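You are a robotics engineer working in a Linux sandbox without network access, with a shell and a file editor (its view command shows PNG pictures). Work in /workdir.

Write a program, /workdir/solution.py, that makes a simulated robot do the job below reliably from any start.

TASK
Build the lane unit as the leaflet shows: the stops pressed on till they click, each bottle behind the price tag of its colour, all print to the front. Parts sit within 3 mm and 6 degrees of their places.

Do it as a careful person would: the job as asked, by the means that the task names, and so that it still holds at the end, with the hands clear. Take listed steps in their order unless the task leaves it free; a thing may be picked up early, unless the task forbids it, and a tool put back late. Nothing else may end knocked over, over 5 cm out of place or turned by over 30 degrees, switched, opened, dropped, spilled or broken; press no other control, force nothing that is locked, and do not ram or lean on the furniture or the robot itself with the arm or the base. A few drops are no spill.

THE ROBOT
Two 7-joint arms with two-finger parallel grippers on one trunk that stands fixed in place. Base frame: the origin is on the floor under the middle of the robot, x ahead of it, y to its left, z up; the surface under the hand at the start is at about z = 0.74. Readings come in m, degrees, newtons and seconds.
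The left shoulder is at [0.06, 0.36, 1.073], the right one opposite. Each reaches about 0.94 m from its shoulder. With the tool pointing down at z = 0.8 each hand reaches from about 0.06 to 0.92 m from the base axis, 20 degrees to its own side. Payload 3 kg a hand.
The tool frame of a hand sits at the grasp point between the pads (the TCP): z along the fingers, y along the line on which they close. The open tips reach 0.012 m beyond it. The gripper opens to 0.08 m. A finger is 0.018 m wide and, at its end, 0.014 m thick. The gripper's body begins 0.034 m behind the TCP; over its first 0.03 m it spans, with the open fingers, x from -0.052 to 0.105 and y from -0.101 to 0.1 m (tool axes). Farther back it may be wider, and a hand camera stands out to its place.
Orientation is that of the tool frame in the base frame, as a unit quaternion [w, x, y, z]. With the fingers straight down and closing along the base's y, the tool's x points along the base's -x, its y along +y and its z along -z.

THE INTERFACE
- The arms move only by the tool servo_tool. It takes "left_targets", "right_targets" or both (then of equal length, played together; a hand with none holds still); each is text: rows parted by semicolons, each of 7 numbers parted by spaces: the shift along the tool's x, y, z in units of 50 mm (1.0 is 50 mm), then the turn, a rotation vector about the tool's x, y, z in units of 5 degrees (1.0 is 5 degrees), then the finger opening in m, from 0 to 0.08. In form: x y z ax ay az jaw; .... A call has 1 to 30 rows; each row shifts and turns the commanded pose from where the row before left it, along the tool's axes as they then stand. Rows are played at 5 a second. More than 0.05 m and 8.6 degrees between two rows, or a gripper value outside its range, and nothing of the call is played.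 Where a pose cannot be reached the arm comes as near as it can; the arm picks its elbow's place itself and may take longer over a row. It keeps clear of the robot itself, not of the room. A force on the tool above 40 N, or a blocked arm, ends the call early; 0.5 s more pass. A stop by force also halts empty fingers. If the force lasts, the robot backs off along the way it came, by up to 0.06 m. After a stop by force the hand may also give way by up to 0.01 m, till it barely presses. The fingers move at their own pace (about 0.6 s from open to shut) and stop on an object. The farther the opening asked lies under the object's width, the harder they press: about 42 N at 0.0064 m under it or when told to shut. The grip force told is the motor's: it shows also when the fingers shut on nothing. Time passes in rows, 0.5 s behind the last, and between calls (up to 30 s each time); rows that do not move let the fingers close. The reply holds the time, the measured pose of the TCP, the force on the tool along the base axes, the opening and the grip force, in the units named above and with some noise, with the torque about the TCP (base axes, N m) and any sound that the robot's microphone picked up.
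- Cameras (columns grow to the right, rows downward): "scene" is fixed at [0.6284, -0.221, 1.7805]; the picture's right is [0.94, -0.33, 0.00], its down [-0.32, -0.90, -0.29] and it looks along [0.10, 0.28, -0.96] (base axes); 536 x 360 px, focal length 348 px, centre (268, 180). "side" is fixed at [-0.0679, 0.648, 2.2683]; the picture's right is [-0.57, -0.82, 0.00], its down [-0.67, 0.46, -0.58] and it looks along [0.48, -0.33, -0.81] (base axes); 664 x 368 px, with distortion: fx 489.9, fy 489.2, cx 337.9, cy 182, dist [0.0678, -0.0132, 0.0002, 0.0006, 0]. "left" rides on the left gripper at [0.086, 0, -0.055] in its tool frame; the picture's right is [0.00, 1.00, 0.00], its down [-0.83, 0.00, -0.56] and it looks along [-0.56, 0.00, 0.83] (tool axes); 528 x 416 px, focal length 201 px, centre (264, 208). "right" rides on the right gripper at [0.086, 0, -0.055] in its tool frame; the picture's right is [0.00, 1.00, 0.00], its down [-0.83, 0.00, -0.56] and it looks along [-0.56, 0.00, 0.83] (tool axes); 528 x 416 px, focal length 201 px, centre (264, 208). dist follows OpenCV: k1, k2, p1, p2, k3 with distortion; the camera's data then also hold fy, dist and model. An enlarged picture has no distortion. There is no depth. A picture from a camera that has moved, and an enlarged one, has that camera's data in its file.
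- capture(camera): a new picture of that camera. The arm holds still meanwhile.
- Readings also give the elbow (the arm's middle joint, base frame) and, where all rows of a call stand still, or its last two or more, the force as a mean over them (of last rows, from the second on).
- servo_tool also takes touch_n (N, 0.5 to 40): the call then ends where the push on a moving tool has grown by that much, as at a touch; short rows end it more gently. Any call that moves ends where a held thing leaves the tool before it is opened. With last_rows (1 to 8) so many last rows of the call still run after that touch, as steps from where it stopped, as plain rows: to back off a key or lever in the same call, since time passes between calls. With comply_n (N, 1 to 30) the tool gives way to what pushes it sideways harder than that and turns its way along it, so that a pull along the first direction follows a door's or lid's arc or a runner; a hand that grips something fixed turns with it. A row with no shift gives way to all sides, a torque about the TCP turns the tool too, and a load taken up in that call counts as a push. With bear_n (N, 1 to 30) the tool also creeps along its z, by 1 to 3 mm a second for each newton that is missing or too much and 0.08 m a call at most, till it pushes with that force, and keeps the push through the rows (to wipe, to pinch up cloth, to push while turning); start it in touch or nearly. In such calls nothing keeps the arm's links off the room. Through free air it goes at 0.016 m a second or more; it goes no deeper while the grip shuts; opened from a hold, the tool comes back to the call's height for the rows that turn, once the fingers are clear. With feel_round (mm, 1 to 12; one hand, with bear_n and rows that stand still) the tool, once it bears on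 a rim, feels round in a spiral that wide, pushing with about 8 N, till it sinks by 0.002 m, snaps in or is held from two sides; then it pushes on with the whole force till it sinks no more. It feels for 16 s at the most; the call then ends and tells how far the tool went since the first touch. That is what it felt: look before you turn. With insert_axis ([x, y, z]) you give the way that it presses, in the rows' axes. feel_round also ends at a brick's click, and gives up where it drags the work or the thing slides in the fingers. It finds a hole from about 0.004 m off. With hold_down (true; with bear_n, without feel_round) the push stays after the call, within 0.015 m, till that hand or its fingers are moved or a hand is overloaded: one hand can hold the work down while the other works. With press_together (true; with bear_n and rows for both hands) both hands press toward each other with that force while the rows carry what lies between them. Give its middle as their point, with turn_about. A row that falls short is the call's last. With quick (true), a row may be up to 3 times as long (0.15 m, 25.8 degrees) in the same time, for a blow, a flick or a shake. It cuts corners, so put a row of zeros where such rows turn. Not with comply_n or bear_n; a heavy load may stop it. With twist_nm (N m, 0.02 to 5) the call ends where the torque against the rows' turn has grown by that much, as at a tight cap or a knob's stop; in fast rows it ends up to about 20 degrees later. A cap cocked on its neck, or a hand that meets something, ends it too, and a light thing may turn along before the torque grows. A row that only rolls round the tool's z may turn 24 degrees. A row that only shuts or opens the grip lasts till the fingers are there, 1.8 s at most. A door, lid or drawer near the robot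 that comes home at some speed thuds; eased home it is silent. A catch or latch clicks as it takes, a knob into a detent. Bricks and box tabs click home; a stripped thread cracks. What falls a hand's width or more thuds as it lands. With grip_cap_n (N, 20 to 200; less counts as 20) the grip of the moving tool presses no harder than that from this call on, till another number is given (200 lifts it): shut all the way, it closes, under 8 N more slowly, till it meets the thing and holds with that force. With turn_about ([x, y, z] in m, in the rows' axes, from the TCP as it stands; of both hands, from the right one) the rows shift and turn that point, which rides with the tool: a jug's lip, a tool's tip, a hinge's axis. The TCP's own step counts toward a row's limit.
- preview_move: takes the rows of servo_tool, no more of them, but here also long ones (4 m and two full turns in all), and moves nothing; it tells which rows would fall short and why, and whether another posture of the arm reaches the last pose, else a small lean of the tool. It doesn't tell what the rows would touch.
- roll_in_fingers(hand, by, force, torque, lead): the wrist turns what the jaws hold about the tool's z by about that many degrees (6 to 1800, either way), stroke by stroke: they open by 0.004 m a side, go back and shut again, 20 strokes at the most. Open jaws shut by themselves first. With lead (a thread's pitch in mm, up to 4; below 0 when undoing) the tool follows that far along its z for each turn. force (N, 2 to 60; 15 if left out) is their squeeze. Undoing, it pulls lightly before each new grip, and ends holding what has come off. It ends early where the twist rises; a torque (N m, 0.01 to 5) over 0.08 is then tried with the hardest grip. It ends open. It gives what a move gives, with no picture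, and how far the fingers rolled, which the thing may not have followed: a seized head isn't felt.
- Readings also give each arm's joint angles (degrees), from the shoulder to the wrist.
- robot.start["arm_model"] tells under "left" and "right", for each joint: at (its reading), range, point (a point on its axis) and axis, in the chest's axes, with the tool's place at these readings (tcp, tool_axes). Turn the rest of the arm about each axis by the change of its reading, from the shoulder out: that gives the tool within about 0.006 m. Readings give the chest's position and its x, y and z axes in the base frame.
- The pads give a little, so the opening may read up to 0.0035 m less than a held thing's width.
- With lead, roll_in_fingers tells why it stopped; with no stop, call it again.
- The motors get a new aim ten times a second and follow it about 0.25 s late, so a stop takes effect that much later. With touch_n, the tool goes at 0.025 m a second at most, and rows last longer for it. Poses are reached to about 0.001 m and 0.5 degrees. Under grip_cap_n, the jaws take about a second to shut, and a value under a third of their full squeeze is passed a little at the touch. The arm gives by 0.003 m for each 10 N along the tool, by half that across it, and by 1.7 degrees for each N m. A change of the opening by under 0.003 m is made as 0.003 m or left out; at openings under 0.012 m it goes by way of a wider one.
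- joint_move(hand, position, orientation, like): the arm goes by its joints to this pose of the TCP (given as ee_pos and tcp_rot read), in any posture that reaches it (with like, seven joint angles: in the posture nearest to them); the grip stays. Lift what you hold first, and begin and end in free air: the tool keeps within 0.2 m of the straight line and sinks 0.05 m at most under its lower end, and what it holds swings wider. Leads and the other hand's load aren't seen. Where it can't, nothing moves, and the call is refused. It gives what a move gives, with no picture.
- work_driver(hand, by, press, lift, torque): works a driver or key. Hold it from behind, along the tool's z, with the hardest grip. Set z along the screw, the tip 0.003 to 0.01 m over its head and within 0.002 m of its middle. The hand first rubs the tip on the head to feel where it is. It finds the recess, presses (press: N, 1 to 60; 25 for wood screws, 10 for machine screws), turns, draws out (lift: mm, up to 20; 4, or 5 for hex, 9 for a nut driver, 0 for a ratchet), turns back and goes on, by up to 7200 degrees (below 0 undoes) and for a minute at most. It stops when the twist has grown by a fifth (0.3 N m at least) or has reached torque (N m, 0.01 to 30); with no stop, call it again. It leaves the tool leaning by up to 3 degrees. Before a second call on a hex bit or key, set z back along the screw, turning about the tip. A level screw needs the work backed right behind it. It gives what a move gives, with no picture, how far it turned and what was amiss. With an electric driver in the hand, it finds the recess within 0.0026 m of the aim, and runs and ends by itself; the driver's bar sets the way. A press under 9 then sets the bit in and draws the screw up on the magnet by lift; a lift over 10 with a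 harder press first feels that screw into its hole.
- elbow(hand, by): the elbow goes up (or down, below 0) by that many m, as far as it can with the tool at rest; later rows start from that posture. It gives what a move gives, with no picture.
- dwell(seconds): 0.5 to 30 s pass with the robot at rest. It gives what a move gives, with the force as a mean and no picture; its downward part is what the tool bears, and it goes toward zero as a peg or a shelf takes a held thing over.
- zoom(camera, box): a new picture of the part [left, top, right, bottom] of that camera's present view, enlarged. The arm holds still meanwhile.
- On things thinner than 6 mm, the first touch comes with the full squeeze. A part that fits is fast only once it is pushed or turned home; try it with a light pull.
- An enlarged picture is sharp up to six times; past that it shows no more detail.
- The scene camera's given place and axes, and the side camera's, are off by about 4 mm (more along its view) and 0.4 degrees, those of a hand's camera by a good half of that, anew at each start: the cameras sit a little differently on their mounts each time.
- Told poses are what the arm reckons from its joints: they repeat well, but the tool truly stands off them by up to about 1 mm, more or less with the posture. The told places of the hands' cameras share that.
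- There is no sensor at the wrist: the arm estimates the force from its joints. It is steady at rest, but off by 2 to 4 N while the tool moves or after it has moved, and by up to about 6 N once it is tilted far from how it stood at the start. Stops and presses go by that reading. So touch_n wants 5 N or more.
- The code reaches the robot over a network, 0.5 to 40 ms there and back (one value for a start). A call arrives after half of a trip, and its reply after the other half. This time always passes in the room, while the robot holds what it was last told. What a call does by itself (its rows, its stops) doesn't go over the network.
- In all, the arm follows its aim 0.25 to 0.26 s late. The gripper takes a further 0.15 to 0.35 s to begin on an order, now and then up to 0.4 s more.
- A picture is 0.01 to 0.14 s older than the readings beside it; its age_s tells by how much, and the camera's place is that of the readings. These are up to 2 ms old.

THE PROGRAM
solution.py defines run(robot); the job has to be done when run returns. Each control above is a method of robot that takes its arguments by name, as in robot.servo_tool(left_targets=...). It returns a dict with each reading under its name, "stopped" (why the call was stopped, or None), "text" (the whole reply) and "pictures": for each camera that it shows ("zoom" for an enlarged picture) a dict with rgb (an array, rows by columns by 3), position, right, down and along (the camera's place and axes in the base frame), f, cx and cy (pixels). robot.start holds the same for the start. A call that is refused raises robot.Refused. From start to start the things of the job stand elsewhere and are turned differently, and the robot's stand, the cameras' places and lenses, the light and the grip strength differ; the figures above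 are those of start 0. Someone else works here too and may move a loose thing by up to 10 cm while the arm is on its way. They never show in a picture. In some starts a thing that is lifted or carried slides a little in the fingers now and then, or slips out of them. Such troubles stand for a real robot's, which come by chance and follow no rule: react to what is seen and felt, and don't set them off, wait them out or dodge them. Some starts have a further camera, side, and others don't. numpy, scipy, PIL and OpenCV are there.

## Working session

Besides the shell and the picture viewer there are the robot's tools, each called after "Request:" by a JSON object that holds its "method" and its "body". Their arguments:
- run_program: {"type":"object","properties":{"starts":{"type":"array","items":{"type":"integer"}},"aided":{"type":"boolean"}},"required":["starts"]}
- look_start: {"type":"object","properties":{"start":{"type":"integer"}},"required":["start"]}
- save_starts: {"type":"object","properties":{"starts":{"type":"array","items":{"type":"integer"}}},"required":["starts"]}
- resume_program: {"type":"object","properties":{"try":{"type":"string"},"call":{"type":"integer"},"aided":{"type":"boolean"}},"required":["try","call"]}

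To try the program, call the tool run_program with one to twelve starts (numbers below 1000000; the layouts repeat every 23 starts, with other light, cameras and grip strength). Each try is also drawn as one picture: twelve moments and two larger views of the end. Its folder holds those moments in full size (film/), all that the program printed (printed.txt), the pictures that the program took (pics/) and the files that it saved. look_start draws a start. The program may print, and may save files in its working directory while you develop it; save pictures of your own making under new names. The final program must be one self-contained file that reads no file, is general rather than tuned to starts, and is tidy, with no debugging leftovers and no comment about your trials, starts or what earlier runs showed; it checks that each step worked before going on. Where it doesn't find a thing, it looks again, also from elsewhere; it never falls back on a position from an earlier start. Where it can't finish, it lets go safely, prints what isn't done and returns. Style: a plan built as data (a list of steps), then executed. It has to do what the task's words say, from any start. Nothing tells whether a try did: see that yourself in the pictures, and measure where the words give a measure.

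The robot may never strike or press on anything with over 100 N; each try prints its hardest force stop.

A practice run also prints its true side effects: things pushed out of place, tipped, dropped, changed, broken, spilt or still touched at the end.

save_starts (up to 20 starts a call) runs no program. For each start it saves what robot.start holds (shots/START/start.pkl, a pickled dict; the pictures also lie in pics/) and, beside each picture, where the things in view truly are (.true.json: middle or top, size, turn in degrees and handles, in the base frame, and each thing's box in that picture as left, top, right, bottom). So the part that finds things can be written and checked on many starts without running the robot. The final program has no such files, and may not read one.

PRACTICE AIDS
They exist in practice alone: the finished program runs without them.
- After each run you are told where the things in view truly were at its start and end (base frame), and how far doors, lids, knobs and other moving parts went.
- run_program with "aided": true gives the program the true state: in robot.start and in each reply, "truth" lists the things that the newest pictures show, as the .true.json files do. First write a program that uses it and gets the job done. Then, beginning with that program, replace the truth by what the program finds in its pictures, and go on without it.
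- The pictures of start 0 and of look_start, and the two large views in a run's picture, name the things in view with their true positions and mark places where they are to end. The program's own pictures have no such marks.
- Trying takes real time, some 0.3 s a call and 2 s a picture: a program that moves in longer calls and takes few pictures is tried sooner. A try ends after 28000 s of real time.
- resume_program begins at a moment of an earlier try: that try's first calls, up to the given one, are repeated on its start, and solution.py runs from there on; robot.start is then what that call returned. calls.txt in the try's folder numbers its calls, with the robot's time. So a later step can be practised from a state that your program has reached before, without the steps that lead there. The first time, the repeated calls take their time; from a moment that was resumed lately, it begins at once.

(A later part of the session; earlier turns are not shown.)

```bash
cd /workdir && ls && wc -l src/* && cat src/a_geom.py src/b_parts.py
```

```text
dev
pics
runs
shots
solution.py
src
start0
  194 src/a_geom.py
  199 src/b_parts.py
  271 src/c_vision.py
  210 src/d_scene.py
  171 src/e_arm.py
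  298 src/f_plan.py
  309 src/g_cell.py
   71 src/h_steps.py
 1723 total
import heapq
from collections import Counter
from contextlib import suppress
from dataclasses import dataclass, field, replace
from functools import cached_property, lru_cache
from itertools import islice, product

import cv2
import numpy as np
from scipy.spatial.transform import Rotation

# Lengths are in mm and angles in degrees; poses are 4 x 4 matrices in the robot's base frame.
X, Y, Z = np.eye(3)


# ---------------------------------------------------------------- poses

def unit(v):
    return v / np.maximum(np.linalg.norm(v, axis=-1, keepdims=True), 1e-12)


def shift(*offset):
    T = np.eye(4)
    T[:3, 3] = np.ravel(offset)
    return T


def raised(pose, height):
    return shift(0, 0, height) @ pose


def turn(axis, degrees=1.0):
    T = np.eye(4)
    T[:3, :3] = Rotation.from_rotvec(np.asarray(axis, float) * degrees, degrees=True).as_matrix()
    return T


def turn_about(point, rotvec):
    return shift(point) @ turn(rotvec) @ shift(-np.asarray(point, float))


def inv(T):
    return np.linalg.inv(T)


def apply(T, points):
    return np.asarray(points, float) @ T[:3, :3].T + T[:3, 3]


def rotvec(T):
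    return Rotation.from_matrix(T[:3, :3]).as_rotvec(degrees=True)


def angle(A, B):
    return np.linalg.norm(rotvec(inv(A) @ B))


def distance(A, B):
    return np.linalg.norm(A[:3, 3] - B[:3, 3])


def between(A, B, part):
    return shift(part * (B[:3, 3] - A[:3, 3])) @ A @ turn(rotvec(inv(A) @ B), part)


def levelled(T):
    """The same pose turned the least way that makes one of its axes upright."""
    axis = T[:3, np.abs(T[2, :3]).argmax()]
    tilt = np.cross(axis * np.sign(axis[2]), Z)
    return turn_about(T[:3, 3], unit(tilt) * np.degrees(np.arcsin(np.linalg.norm(tilt)))) @ T


def distinct(poses, count):
    """The first few poses that differ clearly from one another."""
    kept = []
    for pose in poses:
        if all(angle(pose, other) > 25 or distance(pose, other) > 15 for other in kept):
            kept.append(pose)
        if len(kept) == count:
            break
    return kept


# ---------------------------------------------------------------- shapes

class Solid:
    """A convex outline drawn out along one axis, with its edges rounded."""

    def __init__(self, outline, low, high, axis=2, radius=0.0, smooth=False):
        a, b, c = np.roll(np.eye(3), -axis - 1, axis=0)
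        ring = np.array([u * a + v * b for u, v in outline])
        along = unit(np.roll(ring, -1, axis=0) - ring)
        sides = np.cross(along, c)
        if np.sum(sides * (ring - ring.mean(0))) < 0:
            sides = -sides
        self.corners = np.vstack([ring + low * c, ring + high * c])
        self.normals = np.vstack([sides, -c, c])
        self.offsets = (self.corners @ self.normals.T).max(0)
        self.edges, self.triangles = [], []
        for i, (p, q) in enumerate(zip(ring, np.roll(ring, -1, axis=0))):
            p0, q0, m0, p1, q1, m1 = (point + level * c for level in (low, high) for point in (p, q, ring.mean(0)))
            self.edges += [(p0, q0, sides[i], -c, radius), (p1, q1, sides[i], c, radius),
                           (p0, p1, sides[i], sides[i - 1], 0.0 if smooth else radius)]
            self.triangles += [(p0, q0, q1, sides[i]), (p0, q1, p1, sides[i]), (p0, q0, m0, -c), (p1, q1, m1, c)]


def box(x0, x1, y0, y1, z0, z1, radius=0.0):
    return Solid([(x0, y0), (x1, y0), (x1, y1), (x0, y1)], z0, z1, 2, radius)


class Shape:
    """Solids that move as one, with points spread along their free edges and along printed borders.

    A border is given by its ends, the normal of its face and the direction in which the body's colour ends.
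    """

    def __init__(self, solids, borders=(), spacing=3.0):
        self.solids = solids
        self.normals = np.vstack([s.normals for s in solids])
        self.offsets = np.concatenate([s.offsets for s in solids])
        self.first = np.cumsum([0] + [len(s.offsets) for s in solids[:-1]])
        self.corners = np.vstack([s.corners for s in solids])
        self.low, self.high = self.corners.min(0), self.corners.max(0)
        self.middle = (self.low + self.high) / 2
        self.extent = np.linalg.norm(self.high - self.middle)
        lines = [(*edge, k, False) for k, solid in enumerate(solids) for edge in solid.edges]
        rows = []
        for p, q, na, nb, radius, owner, printed in lines + [(*border, 0.0, 0, True) for border in borders]:
            length = np.linalg.norm(q - p)
            count = max(1, round(length / spacing))
            for t in (np.arange(count) + 0.5) / count:
                rows.append([*(p + t * (q - p)), *(q - p) / length, *na, *nb, radius, length / count, owner, printed])
        rows = np.array(rows)
        self.wire = rows[:, :3]
        gaps = self.gaps(self.wire)
        gaps[np.arange(len(rows)), rows[:, 14].astype(int)] = np.inf
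        rows = rows[(gaps.min(1) > 0.3) | (rows[:, 15] > 0)]
        self.points, self.tangents, self.face_a, self.face_b = np.split(rows[:, :12], 4, axis=1)
        self.radius, self.span = rows[:, 12], rows[:, 13]
        self.owner, self.printed = rows[:, 14].astype(int), rows[:, 15] > 0

    @cached_property
    def skin(self):
        """Points strewn over the surface, and their normals."""
        triangles, random = np.vstack([s.triangles for s in self.solids]), np.random.default_rng(0)
        areas = np.linalg.norm(np.cross(triangles[:, 1] - triangles[:, 0], triangles[:, 2] - triangles[:, 0]), axis=1)
        triangles = random.choice(triangles, 1500, p=areas / areas.sum())
        points = np.einsum("nk,nkd->nd", random.dirichlet([1, 1, 1], len(triangles)), triangles[:, :3])
        free = self.gaps(points + 0.5 * triangles[:, 3]).min(1) > 0
        return points[free], triangles[free, 3]

    def gaps(self, points):
        """How far each point lies outside each solid (below 0: inside)."""
        return np.maximum.reduceat(points @ self.normals.T - self.offsets, self.first, axis=1)

    def hides(self, eye, points, grow=0.0):
        """Which solids the sight lines from the eye to the points pass through."""
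        start = self.normals @ eye - self.offsets - grow
        rate = (points - eye) @ self.normals.T
        rate[np.abs(rate) < 1e-9] = 1e-9
        t = -start / rate
        enter = np.maximum.reduceat(np.where(rate < 0, t, 0.0), self.first, axis=1)
        leave = np.minimum.reduceat(np.where(rate > 0, t, 1.0), self.first, axis=1)
        return np.maximum(enter, 0.0) < np.minimum(leave, 1.0)

    def nearest(self, points, limit):
        """The least gap between the shape and any of the points, if it is under the limit."""
        points = points[np.all((points > self.low - limit) & (points < self.high + limit), axis=1)]
        return min(limit, self.gaps(points).min()) if len(points) else limit

    def contour(self, eye):
        """The visible silhouettes and borders: indices, points and outward normals."""
        a, b, radius = self.face_a, self.face_b, self.radius[:, None]
        core = self.points - radius * (a + b) / (1 + np.sum(a * b, axis=1, keepdims=True))
        sight = unit(core - eye)
        slant_a, slant_b = np.sum(a * sight, axis=1), np.sum(b * sight, axis=1)
        index = np.flatnonzero(np.where(self.printed, slant_a < -0.25, slant_a * slant_b < 0))
        normals = unit(np.cross(self.tangents[index], sight[index]))
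        normals *= np.sign(np.sum(normals * (a * ~self.printed[:, None] + b)[index], axis=1, keepdims=True))
        points = core[index] + radius[index] * normals
        hidden = self.hides(eye, points + 0.3 * a[index] * self.printed[index, None])
        hidden[np.arange(len(index)), self.owner[index]] = False
        free = ~hidden.any(axis=1)
        return index[free], points[free], normals[free]


def clearance(shape, pose, obstacles, limit=20.0):
    """The least gap between a shape and the obstacles, if it is under the limit."""
    for other, at in obstacles:
        T = inv(at) @ pose
        corners = apply(T, shape.corners)
        if np.all(corners.min(0) < other.high + limit) and np.all(corners.max(0) > other.low - limit):
            limit = shape.nearest(apply(inv(T), other.wire), other.nearest(apply(T, shape.wire), limit))
    return limit


# ---------------------------------------------------------------- the kit
# Each part has its origin in the middle of its foot; x points to its back, y to its left.

TABLE = 740.0
FLOOR = 14.0                 # of the base, over the table
RACK_FLOOR = 6.0
LANES = {"left": 56.0, "middle": 0.0, "right": -56.0}
SLOTS = {"left": 84.0, "middle left": 28.0, "middle right": -28.0, "right": -84.0}


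def pocket(x, y, depth, width, bottom, top, wall=3):
    x0, x1, y0, y1 = x - depth / 2, x + depth / 2, y - width / 2, y + width / 2
    return [box(*sides, bottom, top, 0.55) for sides in (
        (x0 - wall, x0, y0 - wall, y1 + wall), (x1, x1 + wall, y0 - wall, y1 + wall),
        (x0, x1, y0 - wall, y0), (x0, x1, y1, y1 + wall))]


def base_shape():
    solids = [box(-70, 70, -95, 95, 0, 1.1), box(-79, 79, -105, 105, 1.1, FLOOR, 1.0),
              *pocket(-41, 0, 5, 181, FLOOR, 24), *pocket(67.5, 0, 5, 181, FLOOR, 30)]
    for y in LANES.values():
        solids += [*pocket(-67, y, 8, 45, FLOOR, 22), box(5.6, 15.6, y - 5, y + 5, FLOOR, 22.5, 1.7)]
    for y, side in product(SLOTS.values(), (-4, 4)):
        solids.append(box(-35.5, 62, y + side - 1.5, y + side + 1.5, FLOOR, 24, 0.55))
    return Shape(solids, spacing=5)


def label_borders(front, low, high):
    """The borders of a label that runs along these points of a front face, from right to left."""
    pieces = [(p, q, unit(np.cross(Z, q - p))) for p, q in zip(front, front[1:])]
    borders = [(p + z * Z, q + z * Z, face, inward) for p, q, face in pieces for z, inward in ((low, Z), (high, -Z))]
    for end, inner, face in (pieces[0], (pieces[-1][1], pieces[-1][0], pieces[-1][2])):
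        borders.append((end + low * Z, end + high * Z, face, unit(inner - end)))
    return borders


def bottle_shape():
    turns = (np.arange(24) + 0.5) * np.pi / 12
    ring = np.stack([np.cos(turns), np.sin(turns)], axis=1)
    oval = ring / np.sum(np.abs(ring) ** 2.8, axis=1, keepdims=True) ** (1 / 2.8) * [13, 19]
    body, cap = Solid(oval, 0, 82, radius=2.5, smooth=True), Solid(0.99 * oval, 82, 102, radius=2.5, smooth=True)
    front = [np.array([-13 * (1 - abs(y / 19) ** 2.8) ** (1 / 2.8), y, 0]) for y in np.linspace(-15, 15, 7)]
    neck = [(p, q, side, Z) for p, q, side, _, _ in body.edges[1::3]]
    return Shape([body, cap], label_borders(front, 23.6, 73.8) + neck)


@dataclass
class Grip:
    axis: np.ndarray         # along which the jaws close
    width: float
    points: list             # the best first
    depth: float = 0.0       # how far beyond the TCP the points lie
    spare: bool = False      # only for a part that has fallen


@dataclass(eq=False)
class Kind:
    shape: Shape
    contrast: tuple = (0, 0, 0)      # how it differs from its surroundings in lightness, red and blue
    grips: tuple = ()
    rests: tuple = ()        # turns from upright in which it may also come
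    twins: tuple = ()        # axes of the half turns that leave its outline as it is
    rack: float = 0.0        # depth of the holder in which it comes
    rim: float = 0.0         # height of the walls that it passes on the way into its place
    play: tuple = (3, 0.15, 3, 0.3, 4, 0.3)      # how far it may be off between the pads, in the tool's axes
    label: tuple = (0, 0, 0)         # half width, bottom and top of the print on its front
    cap: float = np.inf      # the height above which it has another colour

    def plain(self, turned=np.eye(4)):
        """Which points of the skin, turned so, have the part's own colour."""
        (points, normals), (half, low, high) = self.shape.skin, self.label
        _, y, z = apply(turned, points).T
        return (z < self.cap) & ~((normals @ turned[0, :3] < -0.5) & (np.abs(y) < half) & (z > low) & (z < high))

    @cached_property
    def holder(self):
        x, y, _ = self.shape.high
        floor = box(-x - 14, x + 14, -y - 22, y + 22, -RACK_FLOOR, 0)
        return Kind(Shape([floor, *pocket(0, 0, 2 * x + 1, 2 * y + 1, 0, self.rack, 4)], spacing=5))


BASE = Kind(base_shape(), (1, 0, 3))
LEAFLET = Kind(Shape([Solid([(0, 0), (0, 4), (268, 159), (268, 155)], -220, 220, axis=1)], spacing=8), (1, 0, 2))
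STOP = Kind(Shape([box(-15, -11, -17, 17, 0, 60, 0.6), box(-11, 15, -15, 15, 0, 19, 1.0)]), (-1, 0, 0),
            (Grip(Y, 34, [(-13, 0, 54), (-13, 0, 57)]), Grip(Y, 30, [(6, 0, 13), (10, 0, 15)]),
             Grip(Y, 34, [(-13, 0, 44)], spare=True), Grip(X, 30, [(0, y, 11) for y in (0, 6, -6)], spare=True),
             Grip(X, 4, [(-13, 0, 50)], spare=True)),
            rests=(turn(Y, -90),), rim=8.5, play=(3, 0.3, 3, 1, 4, 3))
DIVIDER = Kind(Shape([Solid([(0, -48), (0, 48), (48, 48), (48, -14), (22, -48)], -2, 2, axis=1, radius=0.5)]),
               (1, 0, 2),
               (Grip(Y, 4, [(x, 0, z) for x in (0, 12, 24, 36) for z in (38, 43)] + [(-29, 0, 28), (-33, 0, 26)]),
                Grip(Y, 4, [(38, 0, 24), (-36, 0, 12), (0, 0, 10), (36, 0, 10)], spare=True),
                *(Grip(Z, 48, [(x, 0, 24) for x in (16, 36, -4)], depth, True) for depth in (7, 11.5))),
               rack=10, rim=16)
TAG = Kind(Shape([box(-3.5, 3.5, -22, 22, 0, 34, 1.0)],
                 label_borders(np.outer([-19.6, 19.6], Y) - 3.5 * X, 10.4, 30.4)), (0, 0, 0),
           (Grip(X, 7, [(0, 0, 26), (0, 0, 29), (0, 0, 32)]), Grip(Y, 44, [(0, 0, 24), (0, 0, 28)]),
            Grip(X, 7, [(0, 0, 7), (0, 14, 17), (0, -14, 17)], spare=True), Grip(Z, 34, [(0, 0, 17)], 10, True),
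            *(Grip(Y, 44, [(0, 0, 17)], depth, True) for depth in (10, 14))),
           twins=(X, Y, Z), rack=8, rim=8, play=(3, 0.2, 3, 0.5, 4, 1), label=(19, 10.5, 30))
FENCE = Kind(Shape([box(-2, 2, -90, 90, 0, 36, 0.5)]), (1, -2, 2),
             (Grip(X, 4, [(0, 0, 28), (0, 0, 31), (0, 0, 34), (0, -78, 27), (0, 78, 27)]),
              Grip(X, 4, [(0, y, z) for y in (40, -40, 78, -78) for z in (27, 10)], spare=True),
              *(Grip(Z, 36, [(0, y, 18) for y in (45, -45, 0, 75, -75)], depth, True) for depth in (7, 11.5))),
             twins=(X, Y, Z), rack=12, rim=10)
BOARD = Kind(Shape([box(-2, 2, -90, 90, 0, 150, 0.5)], spacing=5), (0, -1, 0),
             (Grip(X, 4, [(0, y, 136) for y in (0, 20, -20, 40, -40, 60, -60, 76, -76)]),
              Grip(X, 4, [(0, y, z) for y in (76, -76) for z in (100, 60, 14)] + [(0, 0, 14)], spare=True)),
             twins=(Z,), rack=24, rim=16, label=(70, 112, 130))
BOTTLE = Kind(bottle_shape(), (0, 0, 0),
              tuple(Grip(axis, width, [(0, 0, z) for z in heights], depth, spare)
                    for axis, width in ((Y, 38), (X, 26))
                    for heights, depth, spare in (([90], 0, False), ([93], 7.5, False), ([70, 50], 4, True))),
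              twins=(X, Y, Z), rim=60, play=(3, 0.5, 3, 2, 4, 6), label=(13, 25, 72), cap=82)

# Bounds on log lightness, log red/green and log blue/green, each against the table top.
COLOURS = {
    "table": ((-0.7, 0.6), (-0.1, 0.1), (-0.2, 0.07)),
    "slate": ((-1.0, 0.45), (-0.24, 0.02), (0.15, 0.8)),
    "black": ((-9.0, -0.5), (-0.4, 0.1), (0.02, 0.8)),
    "white": ((-0.2, 9.0), (-0.15, 0.08), (0.06, 0.35)),
    "pale blue": ((-0.7, 9.0), (-0.55, -0.15), (0.08, 0.7)),
    "teal": ((-9.0, 0.3), (-9.0, -0.45), (-0.15, 9.0)),
    "green": ((-9.0, 0.5), (-9.0, -0.28), (-9.0, -0.28)),
    "yellow": ((-3.0, 9.0), (-0.08, 0.38), (-9.0, -0.48)),
    "orange": ((-3.0, 9.0), (0.36, 9.0), (-9.0, -0.3)),
}


@dataclass(eq=False)
class Thing:
    kind: Kind
    colour: str
    pose: np.ndarray = None      # None while it is not known where it is
    was: np.ndarray = None       # its last pose before it was lost
    seat: np.ndarray = None      # its pose on the base, once it is built in
    sunk: float = 0.0            # how much of its foot a rack hides
    faced: bool = False          # whether it is known which way round its print is

    @property
    def shape(self):
        return self.kind.shape

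    @property
    def middle(self):
        return apply(self.pose, self.shape.middle)

    @property
    def corners(self):
        return apply(self.pose, self.shape.corners)

    @property
    def loose(self):
        return bool(self.kind.grips) and self.seat is None and not self.sunk

    @property
    def resting(self):
        """Whether it stands in its rack or lies flat on the table."""
        height = self.corners[:, 2].min() - TABLE
        return angle(self.pose, levelled(self.pose)) < 0.5 and min(abs(height), abs(height - RACK_FLOOR)) < 0.5

    def lose(self):
        self.was = self.was if self.pose is None else self.pose
        self.pose, self.seat, self.sunk, self.faced = None, None, 0.0, False


def bodies(things):
    return [(thing.shape, thing.pose) for thing in things]


# ---------------------------------------------------------------- the hand, in the tool frame

@lru_cache(maxsize=None)
def hand_shape(opening):
    solids = [Solid([(-34, -18), (-34, 18), (-60, 22), (-60, -22)], -101, 101, axis=1),
              Solid([(-60, -22), (-60, 22), (-90, 32), (-110, 32), (-110, -32), (-90, -32)], -101, 101, axis=1),
              box(-52, -22, -22, 22, -86, -42), box(76, 108, -15, 15, -82, -47),
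              Solid([(-100, 22), (-80, 22), (-62, 80), (-82, 90)], -10, 10, axis=1),
              Solid([(48 * np.cos(a), 48 * np.sin(a)) for a in np.arange(8) * np.pi / 4], -270, -110)]
    for side in (-1, 1):
        for outline, half in (([(0, 12), (14, 12), (15, -6), (0, -6)], 9),
                              ([(0, -6), (15, -6), (26, -24), (26, -34), (0, -34)], 10.5)):
            solids.append(Solid([(side * (opening / 2 + y), z) for y, z in outline], -half, half, axis=0))
    return Shape(solids, spacing=4)


def finger_lines(opening):
    """Points on the edges of pads and palm, with their directions and the side that is lighter."""
    lines = [(np.array([17, -40, -35.04]), np.array([17, 40, -35.04]), 0 * Z, 16)]
    for side, (start, end, light) in product((-1, 1), (
            ((8.96, 9.49, -4), (8.96, 9.49, 8), Y), ((7.5, 3, 11.02), (7.5, 8.5, 11.02), Z),
            ((-8.75, 1.5, -5.23), (-8.75, 6.5, -5.23), -Z), ((-7, 8.02, -5.8), (7, 8.05, -5.8), Y))):
        mirror = np.array([1, side, 1])
        lines.append(((start + opening / 2 * Y) * mirror, (end + opening / 2 * Y) * mirror, light * mirror, 8))
    rows = [[*point, *unit(end - start), *light]
            for start, end, light, count in lines for point in np.linspace(start, end, count)]
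    return np.split(np.array(rows), 3, axis=1)
```

```bash
cd /workdir && cat src/c_vision.py
```

```text
# ---------------------------------------------------------------- pictures

def camera_pose(data):
    T = shift(1000 * np.asarray(data["position"]))
    T[:3, :3] = Rotation.from_matrix(np.array([data[axis] for axis in ("right", "down", "along")]).T).as_matrix()
    return T


def tones(rgb):
    log = np.log(np.maximum(rgb, 0) + 4)
    return np.stack([log.mean(-1), log[..., 0] - log[..., 1], log[..., 2] - log[..., 1]], axis=-1)


class Picture:
    def __init__(self, data, pose, hands=(), table_tone=None):
        self.rgb = cv2.GaussianBlur(data["rgb"].astype(np.float32), (0, 0), 0.7)
        self.size = np.array(self.rgb.shape[1::-1])
        self.f, self.centre = data["f"], np.array([data["cx"], data["cy"]])
        self.pose, self.hands, self.table_tone = pose, list(hands), table_tone
        self.masks = {}

    @property
    def eye(self):
        return self.pose[:3, 3]

    def pixels(self, points):
        local = (points - self.eye) @ self.pose[:3, :3]
        return local[..., :2] / np.maximum(local[..., 2:], 1.0) * self.f + self.centre

    def grain(self, points):
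        """The size of a pixel at these points."""
        return np.maximum((points - self.eye) @ self.pose[:3, 2], 1.0) / self.f

    def at_height(self, pixels, z):
        ray = np.insert((pixels - self.centre) / self.f, 2, 1.0, axis=-1) @ self.pose[:3, :3].T
        return self.eye + ray * (z - self.eye[2]) / np.minimum(ray[..., 2:], -1e-3)

    def sample(self, image, points):
        uv = (self.pixels(points) - 0.5).astype(np.float32).reshape(len(points), -1, 2)
        values = cv2.remap(image, uv, None, cv2.INTER_LINEAR, borderMode=cv2.BORDER_REPLICATE)
        return values.reshape(points.shape[:-1] + image.shape[2:])

    def shows(self, points, others=()):
        """Which points lie in the picture with neither a hand nor one of the other things before them."""
        uv = self.pixels(points)
        seen = np.all((uv > 3) & (uv < self.size - 3), axis=1)
        blinds = [(shape, pose, 1.5) for shape, pose in self.hands] + [(t.shape, t.pose, 0.0) for t in others]
        for shape, pose, grow in blinds:
            back = inv(pose)
            eye, local = apply(back, self.eye), apply(back, points)
            ray = unit(local - eye)
            near = seen & (np.linalg.norm(np.cross(ray, shape.middle - eye), axis=1) < shape.extent + 2)
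            if near.any():
                hidden = shape.hides(eye, local[near], grow)
                seen[near] = ~hidden[:, shape.gaps(eye[None])[0] > 10].any(axis=1)
        return seen

    def mask(self, colour):
        """How well each pixel has this colour, from 0 to 1."""
        if colour not in self.masks:
            tone = tones(self.rgb) - self.table_tone
            low, high = np.array(COLOURS[colour]).T
            inside = np.minimum((tone - low) / (0.06 + 0.5 * np.abs(low)), (high - tone) / (0.06 + 0.3 * np.abs(high)))
            self.masks[colour] = np.clip(0.5 + inside.min(axis=-1), 0, 1).astype(np.float32)
        return self.masks[colour]

    def covered(self, shapes):
        """The pixels that these shapes cover."""
        mask = np.zeros(self.size[::-1], np.uint8)
        for shape, pose in shapes:
            for solid in shape.solids:
                corners = apply(pose, solid.corners)
                if np.min((corners - self.eye) @ self.pose[:3, 2]) > 10:
                    hull = cv2.convexHull(self.pixels(corners).astype(np.int32))
                    cv2.polylines(cv2.fillConvexPoly(mask, hull, 1), [hull], True, 1, 4)
        return mask > 0

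    def blobs(self, thing, others):
        """Middles and areas of the patches of a thing's colour that no hand or other thing accounts for."""
        mask = ((self.mask(thing.colour) > 0.5) & ~self.covered(self.hands + bodies(others))).astype(np.uint8)
        mask = cv2.morphologyEx(mask, cv2.MORPH_OPEN, np.ones((2, 2), np.uint8))
        _, _, stats, middles = cv2.connectedComponentsWithStats(cv2.dilate(mask, np.ones((3, 3), np.uint8)))
        return middles[1:], stats[1:, cv2.CC_STAT_AREA]

    def evidence(self, thing, others):
        """How much each pixel speaks for (up to 1) or against (down to -1) the thing being there."""
        gain = 2 * self.mask(thing.colour) - 1
        gain[self.covered(bodies(t for t in others if t.kind is not BASE)) & (gain < 0)] *= 0.4
        gain[self.covered(self.hands + bodies(t for t in others if t.colour == thing.colour or t.kind is LEAFLET))] = 0
        gain[[0, -1]], gain[:, [0, -1]] = 0, 0
        return gain


def outline(picture, thing, pose, others=(), outer=False):
    """A thing's visible contour: points, normals, directions and the length that each point stands for."""
    shape, eye = thing.shape, apply(inv(pose), picture.eye)
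    index, points, normals = shape.contour(eye)
    keep = picture.shows(apply(pose, points), others) & (points[:, 2] > thing.sunk - 1)
    if outer:
        beyond = points + 1.5 * normals
        keep &= shape.printed[index] | ~shape.hides(eye, 2 * beyond - eye).any(axis=1)
        if thing.kind is BOTTLE:
            keep &= shape.owner[index] == 0
    R = pose[:3, :3].T
    return apply(pose, points[keep]), normals[keep] @ R, shape.tangents[index[keep]] @ R, shape.span[index[keep]]


def likeness(pictures, thing, pose, others=(), shifts=np.zeros((1, 3)), margin=0.0):
    """For each shift of the pose, the length of contour with the thing's colour only inside; and the whole length."""
    matched, length = np.zeros(len(shifts)), 0.0
    for picture in pictures:
        points, normals, _, spans = outline(picture, thing, pose, others, outer=True)
        if len(points):
            step = np.maximum(1.2 * picture.grain(points), max(margin, 1.0))[:, None] * normals
            mask, points = picture.mask(thing.colour), points + shifts[:, None]
            matched += (picture.sample(mask, points - step) - picture.sample(mask, points + step)) @ spans
            length += spans.sum()
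    return matched, length


def search(pictures, thing, poses, shifts, others=(), margin=0.0):
    """Each pose at its best shift, with its evidence; the best first."""
    trials = []
    for pose in poses:
        matched, length = likeness(pictures, thing, pose, others, shifts, margin)
        trials.append((matched.max() - 0.15 * length, shift(shifts[matched.argmax()]) @ pose))
    return sorted(trials, key=lambda trial: -trial[0])


def tumble(pictures, gains, kind, places):
    """Poses in any attitude near these places, by how much evidence their silhouettes cover; the best first."""
    random, shape = np.random.default_rng(0), kind.shape
    points, normals = (values[kind.plain()][:200] for values in shape.skin)

    def rated(R, middles):
        middles[:, 2] = np.maximum(middles[:, 2], TABLE - (R[:, 2] @ (shape.corners - shape.middle).T).min(1))
        spots, outward = (points - shape.middle) @ R.mT + middles[:, None], normals @ R.mT
        facing = [np.einsum("nkd,nd->nk", outward, unit(picture.eye - middles)) for picture in pictures]
        return np.sum([p.sample(gain, spots) for p, gain in zip(pictures, gains)] * np.maximum(facing, 0), axis=(0, 2))

    R, middles = Rotation.random(2000, rng=random).as_matrix(), random.choice(places, 2000)
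    scores = rated(R, middles)
    for count, rounds, size in ((2000, 3, 25), (600, 12, 15), (200, 30, 8), (60, 60, 3)):
        R, middles, scores = (values[np.argsort(-scores)[:count]] for values in (R, middles, scores))
        for _ in range(rounds):
            steps = random.normal(0, size, (count, 6)) * random.random((count, 1))
            turned = Rotation.from_rotvec(steps[:, :3], degrees=True).as_matrix() @ R
            moved = middles + steps[:, 3:] * shape.extent / 80
            better = (new := rated(turned, moved)) > scores
            R[better], middles[better], scores[better] = turned[better], moved[better], new[better]
    return [shift(middles[k]) @ turn(Rotation.from_matrix(R[k]).as_rotvec(degrees=True)) @ shift(-shape.middle)
            for k in np.argsort(-scores)]


def grid(reach, step, a=X, b=Y):
    line = np.arange(-reach, reach + step / 2, step)
    return np.array([u * a + v * b for u, v in product(line, line)])


def edge_offsets(picture, points, normals, tangents, reach, strength, image):
    """How far along each normal the clearest edge lies, and how clear it is."""
    step = 0.5 * picture.grain(points)
    count = int(np.clip(reach / np.median(step), 3, 60))
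    ticks = np.arange(-count - 2, count + 3)
    along = np.array([-2, 0, 2])[:, None] * (step[:, None] * tangents)[:, None, None]
    across = ticks[:, None, None] * (step[:, None] * normals)[:, None, None]
    profile = picture.sample(image, points[:, None, None] + across + along).mean(axis=2)
    slope, trust = strength(profile[:, :-2], profile[:, 2:])
    before, here, after = slope[:, :-2], slope[:, 1:-1], slope[:, 2:]
    peaks = np.where((here >= before) & (here > after) & (here > 0), (slope * trust)[:, 1:-1], 0.0)
    pick = np.arange(len(points)), np.argmax(peaks * np.exp(-2 * (ticks[2:-2] / count) ** 2), axis=1)
    fine = 0.5 * (before - after)[pick] / np.minimum((before - 2 * here + after)[pick], -1e-6)
    return (ticks[2:-2][pick[1]] + np.clip(fine, -1, 1)) * step, peaks[pick]


def thing_edges(picture, thing, others, reach, rough):
    """Contour points, their normals, the offsets of the edges seen there, how clear those are, and lengths."""
    points, normals, tangents, spans = outline(picture, thing, thing.pose, others, outer=rough)
    if not len(points):
        return points, normals, spans, spans, spans

    def strength(inner, outer):
        fall = inner - outer
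        if rough:
            return 6 * fall[..., 3], 1.0
        expected = ((tones(inner[..., :3]) - tones(outer[..., :3])) @ thing.kind.contrast > 0) | (fall[..., 3] > 0.1)
        return np.linalg.norm(fall[..., :3], axis=-1) / 8, np.where(expected, 1.0, 0.2)

    image = np.dstack([picture.rgb, picture.mask(thing.colour)])
    offsets, clear = edge_offsets(picture, points, normals, tangents, reach, strength, image)
    return points, normals, offsets, np.clip(clear - 0.2, 0, 1), spans


def edge_support(pictures, thing, others):
    """How much of a thing's contour lies on edges in the pictures; and how much of it is in view."""
    matched, length = 0.0, 0.0
    for picture in pictures:
        points, _, offsets, clear, spans = thing_edges(picture, thing, others, 1.5, False)
        matched += np.sum(spans * clear * np.exp(-(offsets / (0.4 + 0.6 * picture.grain(points))) ** 2))
        length += spans.sum()
    return np.array([matched, length])


def support(pictures, thing, others):
    """The same by edges and by colour."""
    matched, length = likeness(pictures, thing, thing.pose, others)
    return (edge_support(pictures, thing, others) + [matched[0], length]) / 2


class Freedom:
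    """Lets the pose of a thing or picture move about a hinge frame, by about so many mm and degrees."""

    def __init__(self, item, hinge, sigma):
        self.item, self.hinge, self.sigma = item, hinge, np.array(sigma, float)
        self.start, self.change = item.pose, np.zeros(6)

    def rates(self, points, normals):
        normals = normals @ self.hinge[:3, :3]
        return np.hstack([normals, np.radians(np.cross(apply(inv(self.hinge), points), normals))])

    def move(self, change):
        self.change = change
        self.item.pose = self.hinge @ shift(change[:3]) @ turn(change[3:]) @ inv(self.hinge) @ self.start


def adjust(freedoms, rates, offsets, weights, scale):
    """One robust least-squares step of all freedoms."""
    prior = np.concatenate([f.sigma for f in freedoms]) ** -2.0
    now = np.concatenate([f.change for f in freedoms])
    step = np.zeros(len(now))
    for widen in (3, 2, 1.5, 1, 1):
        weighted = rates.T * (weights / (1 + ((offsets - rates @ step) / (scale * widen)) ** 2) ** 2)
        step = np.linalg.solve(weighted @ rates + np.diag(prior), weighted @ offsets - prior * now)
    for freedom, change in zip(freedoms, (now + step).reshape(-1, 6)):
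        freedom.move(change)


def fit(freedoms, pictures, scene, reaches=(2.0, 1.2, 0.8), rough=False):
    """Moves things and cameras till the things' contours lie on the edges in the pictures."""
    things = [f.item for f in freedoms if isinstance(f.item, Thing)]
    for reach in reaches:
        rows = []
        for thing, picture in product(things, pictures):
            others = [t for t in scene if t is not thing]
            points, normals, offsets, clear, spans = thing_edges(picture, thing, others, reach, rough)
            weights = clear * spans / 6 / (0.15 + 0.4 * picture.grain(points)) ** 2
            rates = [f.rates(points, normals) * (int(f.item is thing) - int(f.item is picture)) for f in freedoms]
            rows.append(np.column_stack([*rates, offsets, weights, reach / 2 + 0.4 * picture.grain(points)]))
        rows = np.vstack(rows)
        adjust(freedoms, rows[:, :-3], *rows[:, -3:].T)


def calibrate(picture, opening):
    """Corrects a hand camera's pose in its tool frame by the fingers that it sees."""
    points, tangents, light = finger_lines(opening)
    signed = light.any(axis=1)
    freedom = Freedom(picture, picture.pose, (1.5, 1.5, 3.0, 0.25, 0.25, 0.25))

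    def strength(inner, outer):
        rise = (outer - inner).mean(axis=-1)
        return np.where(signed[:, None], rise, np.abs(rise)), 1.0

    for reach in (6, 4, 3, 2, 1, 0.6, 0.5):
        normals = unit(np.cross(tangents, points - picture.eye))
        normals *= np.where(np.sum(normals * light, axis=1) < 0, -1, 1)[:, None]
        offsets, clear = edge_offsets(picture, points, normals, tangents, reach, strength, picture.rgb)
        weights = np.clip(clear / 4 - 0.3, 0, 1) / max(0.12, reach / 6) ** 2
        adjust([freedom], -freedom.rates(points, normals), offsets, weights, reach / 2)
    return np.mean((np.abs(offsets) < 0.2) & (weights > 0))
```

```bash
cd /workdir && cat src/d_scene.py
```

```text
# ---------------------------------------------------------------- what stands where

def on_table(shape, pose, height=0.0):
    return raised(pose, TABLE + height - apply(pose, shape.corners)[:, 2].min())


def freedom_of(thing, slack):
    """A resting thing may only slide and spin; any other may move every way."""
    held_back = 0.02 if thing.resting else slack
    return Freedom(thing, shift(thing.middle), (slack, slack, held_back, held_back, held_back, slack))


class Scene:
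    """The things on the table, as the pictures have shown them."""

    def __init__(self):
        self.base, self.leaflet = Thing(BASE, "slate"), Thing(LEAFLET, "white")
        self.parts = [Thing(BOARD, "teal"), Thing(FENCE, "pale blue"),
                      *(Thing(kind, colour) for kind in (BOTTLE, TAG) for colour in ("orange", "yellow", "green")),
                      *(Thing(STOP, "black") for _ in LANES), *(Thing(DIVIDER, "white") for _ in SLOTS)]
        self.racks = {}
        self.top = np.zeros((0, 2), np.float32)

    def known(self, *but):
        for part in self.parts:
            if part.seat is not None:
                part.pose = None if self.base.pose is None else self.base.pose @ part.seat
        things = (self.base, self.leaflet, *self.racks.values(), *self.parts)
        return [thing for thing in things if thing.pose is not None and thing not in but]

    def obstacles(self, *but):
        return bodies(self.known(*but))

    def note_racks(self):
        self.racks |= {part: Thing(part.kind.holder, "table", part.pose) for part in self.parts if part.sunk}

    def find_top(self, picture):
        """Adds what a picture shows of the table top to its outline."""
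        spots = grid(900, 10) + [300, 0, TABLE]
        bare = picture.shows(spots) & (picture.sample(picture.mask("table"), spots) > 0.5)
        side = round(np.sqrt(len(spots)))
        bare = cv2.morphologyEx(bare.reshape(side, side).astype(np.uint8), cv2.MORPH_OPEN, np.ones((3, 3), np.uint8))
        patches = cv2.connectedComponents(bare)[1].ravel()
        if patches.any():
            largest = spots[patches == 1 + np.bincount(patches)[1:].argmax(), :2].astype(np.float32)
            self.top = cv2.convexHull(np.vstack([self.top, largest]))[:, 0]

    def margin(self, where):
        """How far a place lies from the edge of the table."""
        return cv2.pointPolygonTest(self.top, (float(where[0]), float(where[1])), True) if len(self.top) else 0.0

    def find_leaflet(self, pictures):
        behind = self.base.pose[:3, 3] + 230 * X
        poses = [shift(behind + y * Y) @ turn(Z, yaw) for y, yaw in product((-200, 0, 200), range(-36, 37, 4))]
        score, pose = search(pictures, self.leaflet, poses, grid(144, 12), self.known(self.leaflet), 9)[0]
        if score > 100:
            self.leaflet.pose = pose
            fit([freedom_of(self.leaflet, 10)], pictures, self.known(), (12, 8, 5), rough=True)

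    def seeds(self, thing, pictures, others):
        """Places on the table where a patch of the right colour and size is unaccounted for."""
        sides = np.sort(thing.shape.high - thing.shape.low)
        found = []
        for picture in pictures:
            for pixel, area in zip(*picture.blobs(thing, others)):
                where = picture.at_height(pixel, TABLE + min(thing.shape.middle[2], 75))
                area = area * picture.grain(where) ** 2
                if 0.4 * min(sides[0], 26) * sides[1] < area < 4 * sides[1] * sides[2] and self.margin(where) > 0:
                    found.append((area, where))
        return [where for _, where in sorted(found, key=lambda item: -item[0])[:6]]

    def standing(self, thing, pictures, others):
        """Likely poses of a thing that rests as it comes."""
        shape, trials = thing.shape, []
        reach = 12 + shape.extent / 4
        step = max(2.5, reach / 8)
        for where, rest in product(self.seeds(thing, pictures, others), (np.eye(4), *thing.kind.rests)):
            poses = [on_table(shape, shift(where) @ turn(Z, yaw) @ rest @ shift(-shape.middle),
                              RACK_FLOOR if thing.sunk else 0) for yaw in range(-90, 270, 10)]
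            trials += search(pictures, thing, poses, grid(reach, step), others, 0.5 * step)
        return distinct((pose for _, pose in sorted(trials, key=lambda trial: -trial[0])), 6)

    def fallen(self, thing, pictures, others):
        """Likely poses, in any attitude, of a part around the place where it was lost."""
        gains = [picture.evidence(thing, others) for picture in pictures]
        ground = [spot for spot in grid(300, 6) + [*thing.was[:2, 3], TABLE] if self.margin(spot) > 0]
        spots = np.reshape(ground, (-1, 1, 3)) + np.outer(np.arange(2, 50 + thing.shape.extent / 2, 6), Z)
        votes = sum(picture.sample(gain, spots) for picture, gain in zip(pictures, gains))
        if votes.max() < 0.5:
            return []
        return distinct(tumble(pictures, gains, thing.kind, spots[votes > 0.7 * votes.max()]), 6)

    def judge(self, thing, pictures, pose, rough):
        """Fits a thing from this pose on; gives the merit of the result, and that pose."""
        thing.pose = pose
        others = self.known(thing)
        if rough:
            fit([freedom_of(thing, 10)], pictures, others, (6, 4, 2.5), rough=True)
        fit([freedom_of(thing, 3)], pictures, others, (2.5, 2.0, 1.2, 0.8))
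        matched, length = support(pictures, thing, self.known(thing))
        gap = min(clearance(thing.shape, thing.pose, self.obstacles(thing)), thing.corners[:, 2].min() - TABLE)
        doubt = 0.35 - 0.05 * (thing.resting + (not rough)) + 0.03 * max(abs(gap) - 2, 0) * (not thing.sunk)
        return (matched - doubt * length if length > 2.5 * thing.shape.extent else -np.inf), thing.pose

    def find(self, thing, pictures):
        """Looks for a thing all over the pictures."""
        before, thing.pose, rack = thing.pose, None, self.racks.get(thing)
        thing.sunk = thing.kind.rack if rack is None and thing.was is None else 0.0
        others = self.known(thing)
        guesses = self.standing(thing, pictures, others)
        if thing.was is not None and thing.kind.grips:
            guesses += self.fallen(thing, pictures, others)
        trials = [self.judge(thing, pictures, pose, True) for pose in guesses]
        hints = [pose for pose in (before, rack and rack.pose) if pose is not None]
        for _, pose in trials:
            flat = on_table(thing.shape, levelled(pose))
            if not thing.sunk and 0.5 < angle(pose, flat) < 12:
                hints.append(shift(apply(pose, thing.shape.middle)[:2] - apply(flat, thing.shape.middle)[:2], 0) @ flat)
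        trials += [self.judge(thing, pictures, pose, False) for pose in hints]
        merit, thing.pose = max(trials, key=lambda trial: trial[0], default=(0, None))
        if merit <= 0:
            thing.pose = before
            return thing.lose()
        if before is None or angle(before, thing.pose) > 30:
            thing.faced = False
        self.face(thing, pictures, next(pose for pose in (before, thing.was, np.eye(4)) if pose is not None))

    def check(self, thing, pictures):
        """Makes sure that a thing in view is where it was, or finds where it is now."""
        before = thing.pose
        merit, thing.pose = max((self.judge(thing, pictures, before, rough) for rough in (False, True)),
                                key=lambda trial: trial[0])
        matched, length = support(pictures, thing, self.known(thing))
        if merit == -np.inf:
            thing.pose = before
        elif matched < 0.45 * length:
            thing.pose = thing.was = before
            self.find(thing, pictures)
        else:
            self.face(thing, pictures, before)
            self.note_racks()

    def face(self, thing, pictures, like):
        """Tells by its print and cap which way round a part is; in doubt, it is like this pose."""
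        kind, others = thing.kind, self.known(thing)
        if thing.faced:
            return
        points, normals = kind.shape.skin
        spots, outward, agreement = apply(thing.pose, points), normals @ thing.pose[:3, :3].T, 0.0
        for picture in pictures:
            facing = np.sum(outward * unit(picture.eye - spots), axis=1)
            seen = picture.shows(spots, others) & (facing > 0.2) & (points[:, 2] > thing.sunk)
            agreement += (picture.sample(picture.mask(thing.colour), spots) - 0.8) * facing * seen
        turns = [turn_about(kind.shape.middle, 180 * axis) for axis in (0 * Z, *kind.twins)
                 if axis[2] or not axis.any() or thing.was is not None]
        scores = np.array([agreement @ kind.plain(turned) for turned in turns])
        likely = [thing.pose @ turned for turned, score in zip(turns, scores) if score > scores.max() - 4]
        thing.pose = min(likely, key=lambda pose: angle(pose, like))
        thing.faced = len(likely) == 1 or not any(kind.label)

    def register(self, pictures):
        """Fits the base to the pictures, and the second camera to the first; gives these freedoms."""
        base, cameras, trials = self.base, [picture.pose for picture in pictures], []
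        expected = on_table(base.shape, levelled(base.pose))
        for offset in sorted(grid(5, 5), key=np.linalg.norm):
            base.pose = shift(offset) @ expected
            freedoms = [Freedom(base, shift(base.middle), (2, 2, 0.7, 0.1, 0.1, 1))]
            for picture, picture.pose, slack in zip(pictures, cameras, (0.1, 1.0)):
                freedoms.append(Freedom(picture, picture.tool, (slack, slack, slack, 0.2, 0.2, 0.2)))
            fit(freedoms, pictures, self.known(base), (3.0, 2.0, 1.5, 1.0))
            matched, length = edge_support(pictures, base, self.known(base))
            trials.append((matched / max(length, 300) - 0.08 * offset.any(), freedoms))
            if trials[0][0] > 0.52:
                break
        share, freedoms = max(trials, key=lambda trial: trial[0])
        for freedom in freedoms:
            freedom.move(freedom.change * (share > 0.4))
        return freedoms if share > 0.4 else None

    def in_hand(self, thing, pictures, freedoms=()):
        """Fits a held part, which may have slid between the pads."""
        tool, expected, others = pictures[0].tool, thing.pose, self.known(thing)
        pivots = [tool @ turn(Y, pivot) @ inv(tool) @ expected for pivot in range(-30, 31, 5)]
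        slid = search(pictures, thing, pivots, grid(20, 2, tool[:3, 0], tool[:3, 2]), others)
        trials = []
        for thing.pose, bonus in ((expected, 0.08), (expected, 0.0), (slid[0][1], 0.0), (slid[1][1], 0.0)):
            if not bonus:
                fit([Freedom(thing, tool, thing.kind.play)], pictures, others, (4, 2.5), rough=True)
            fit([Freedom(thing, tool, thing.kind.play)], pictures, others, (2.5, 1.5, 1.0))
            matched, length = support(pictures, thing, others)
            trials.append((matched - (0.3 - bonus) * length, thing.pose))
        thing.pose = max(trials, key=lambda trial: trial[0])[1]
        self.face(thing, pictures, expected)
        fit([*freedoms, Freedom(thing, tool, thing.kind.play)], pictures, self.known(), (1.0, 0.7, 0.6))

    def sits(self, part, pictures):
        """Tells whether a part that was built in is in its place; one that is not is loose again."""
        seat, place = part.seat, self.base.pose @ part.seat
        part.seat, part.pose = None, place
        matched, length = support(pictures, part, self.known(part))
        if length > 2.5 * part.shape.extent:
            self.check(part, pictures)
        if part.pose is not None:
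            off = np.linalg.norm(part.middle - apply(place, part.shape.middle)) > 2.2 or angle(part.pose, place) > 4.5
            better, whole = support(pictures, part, self.known(part))
            if not off or better * length < (matched + 0.06 * length) * whole:
                part.seat = seat
        return part.seat is not None
```

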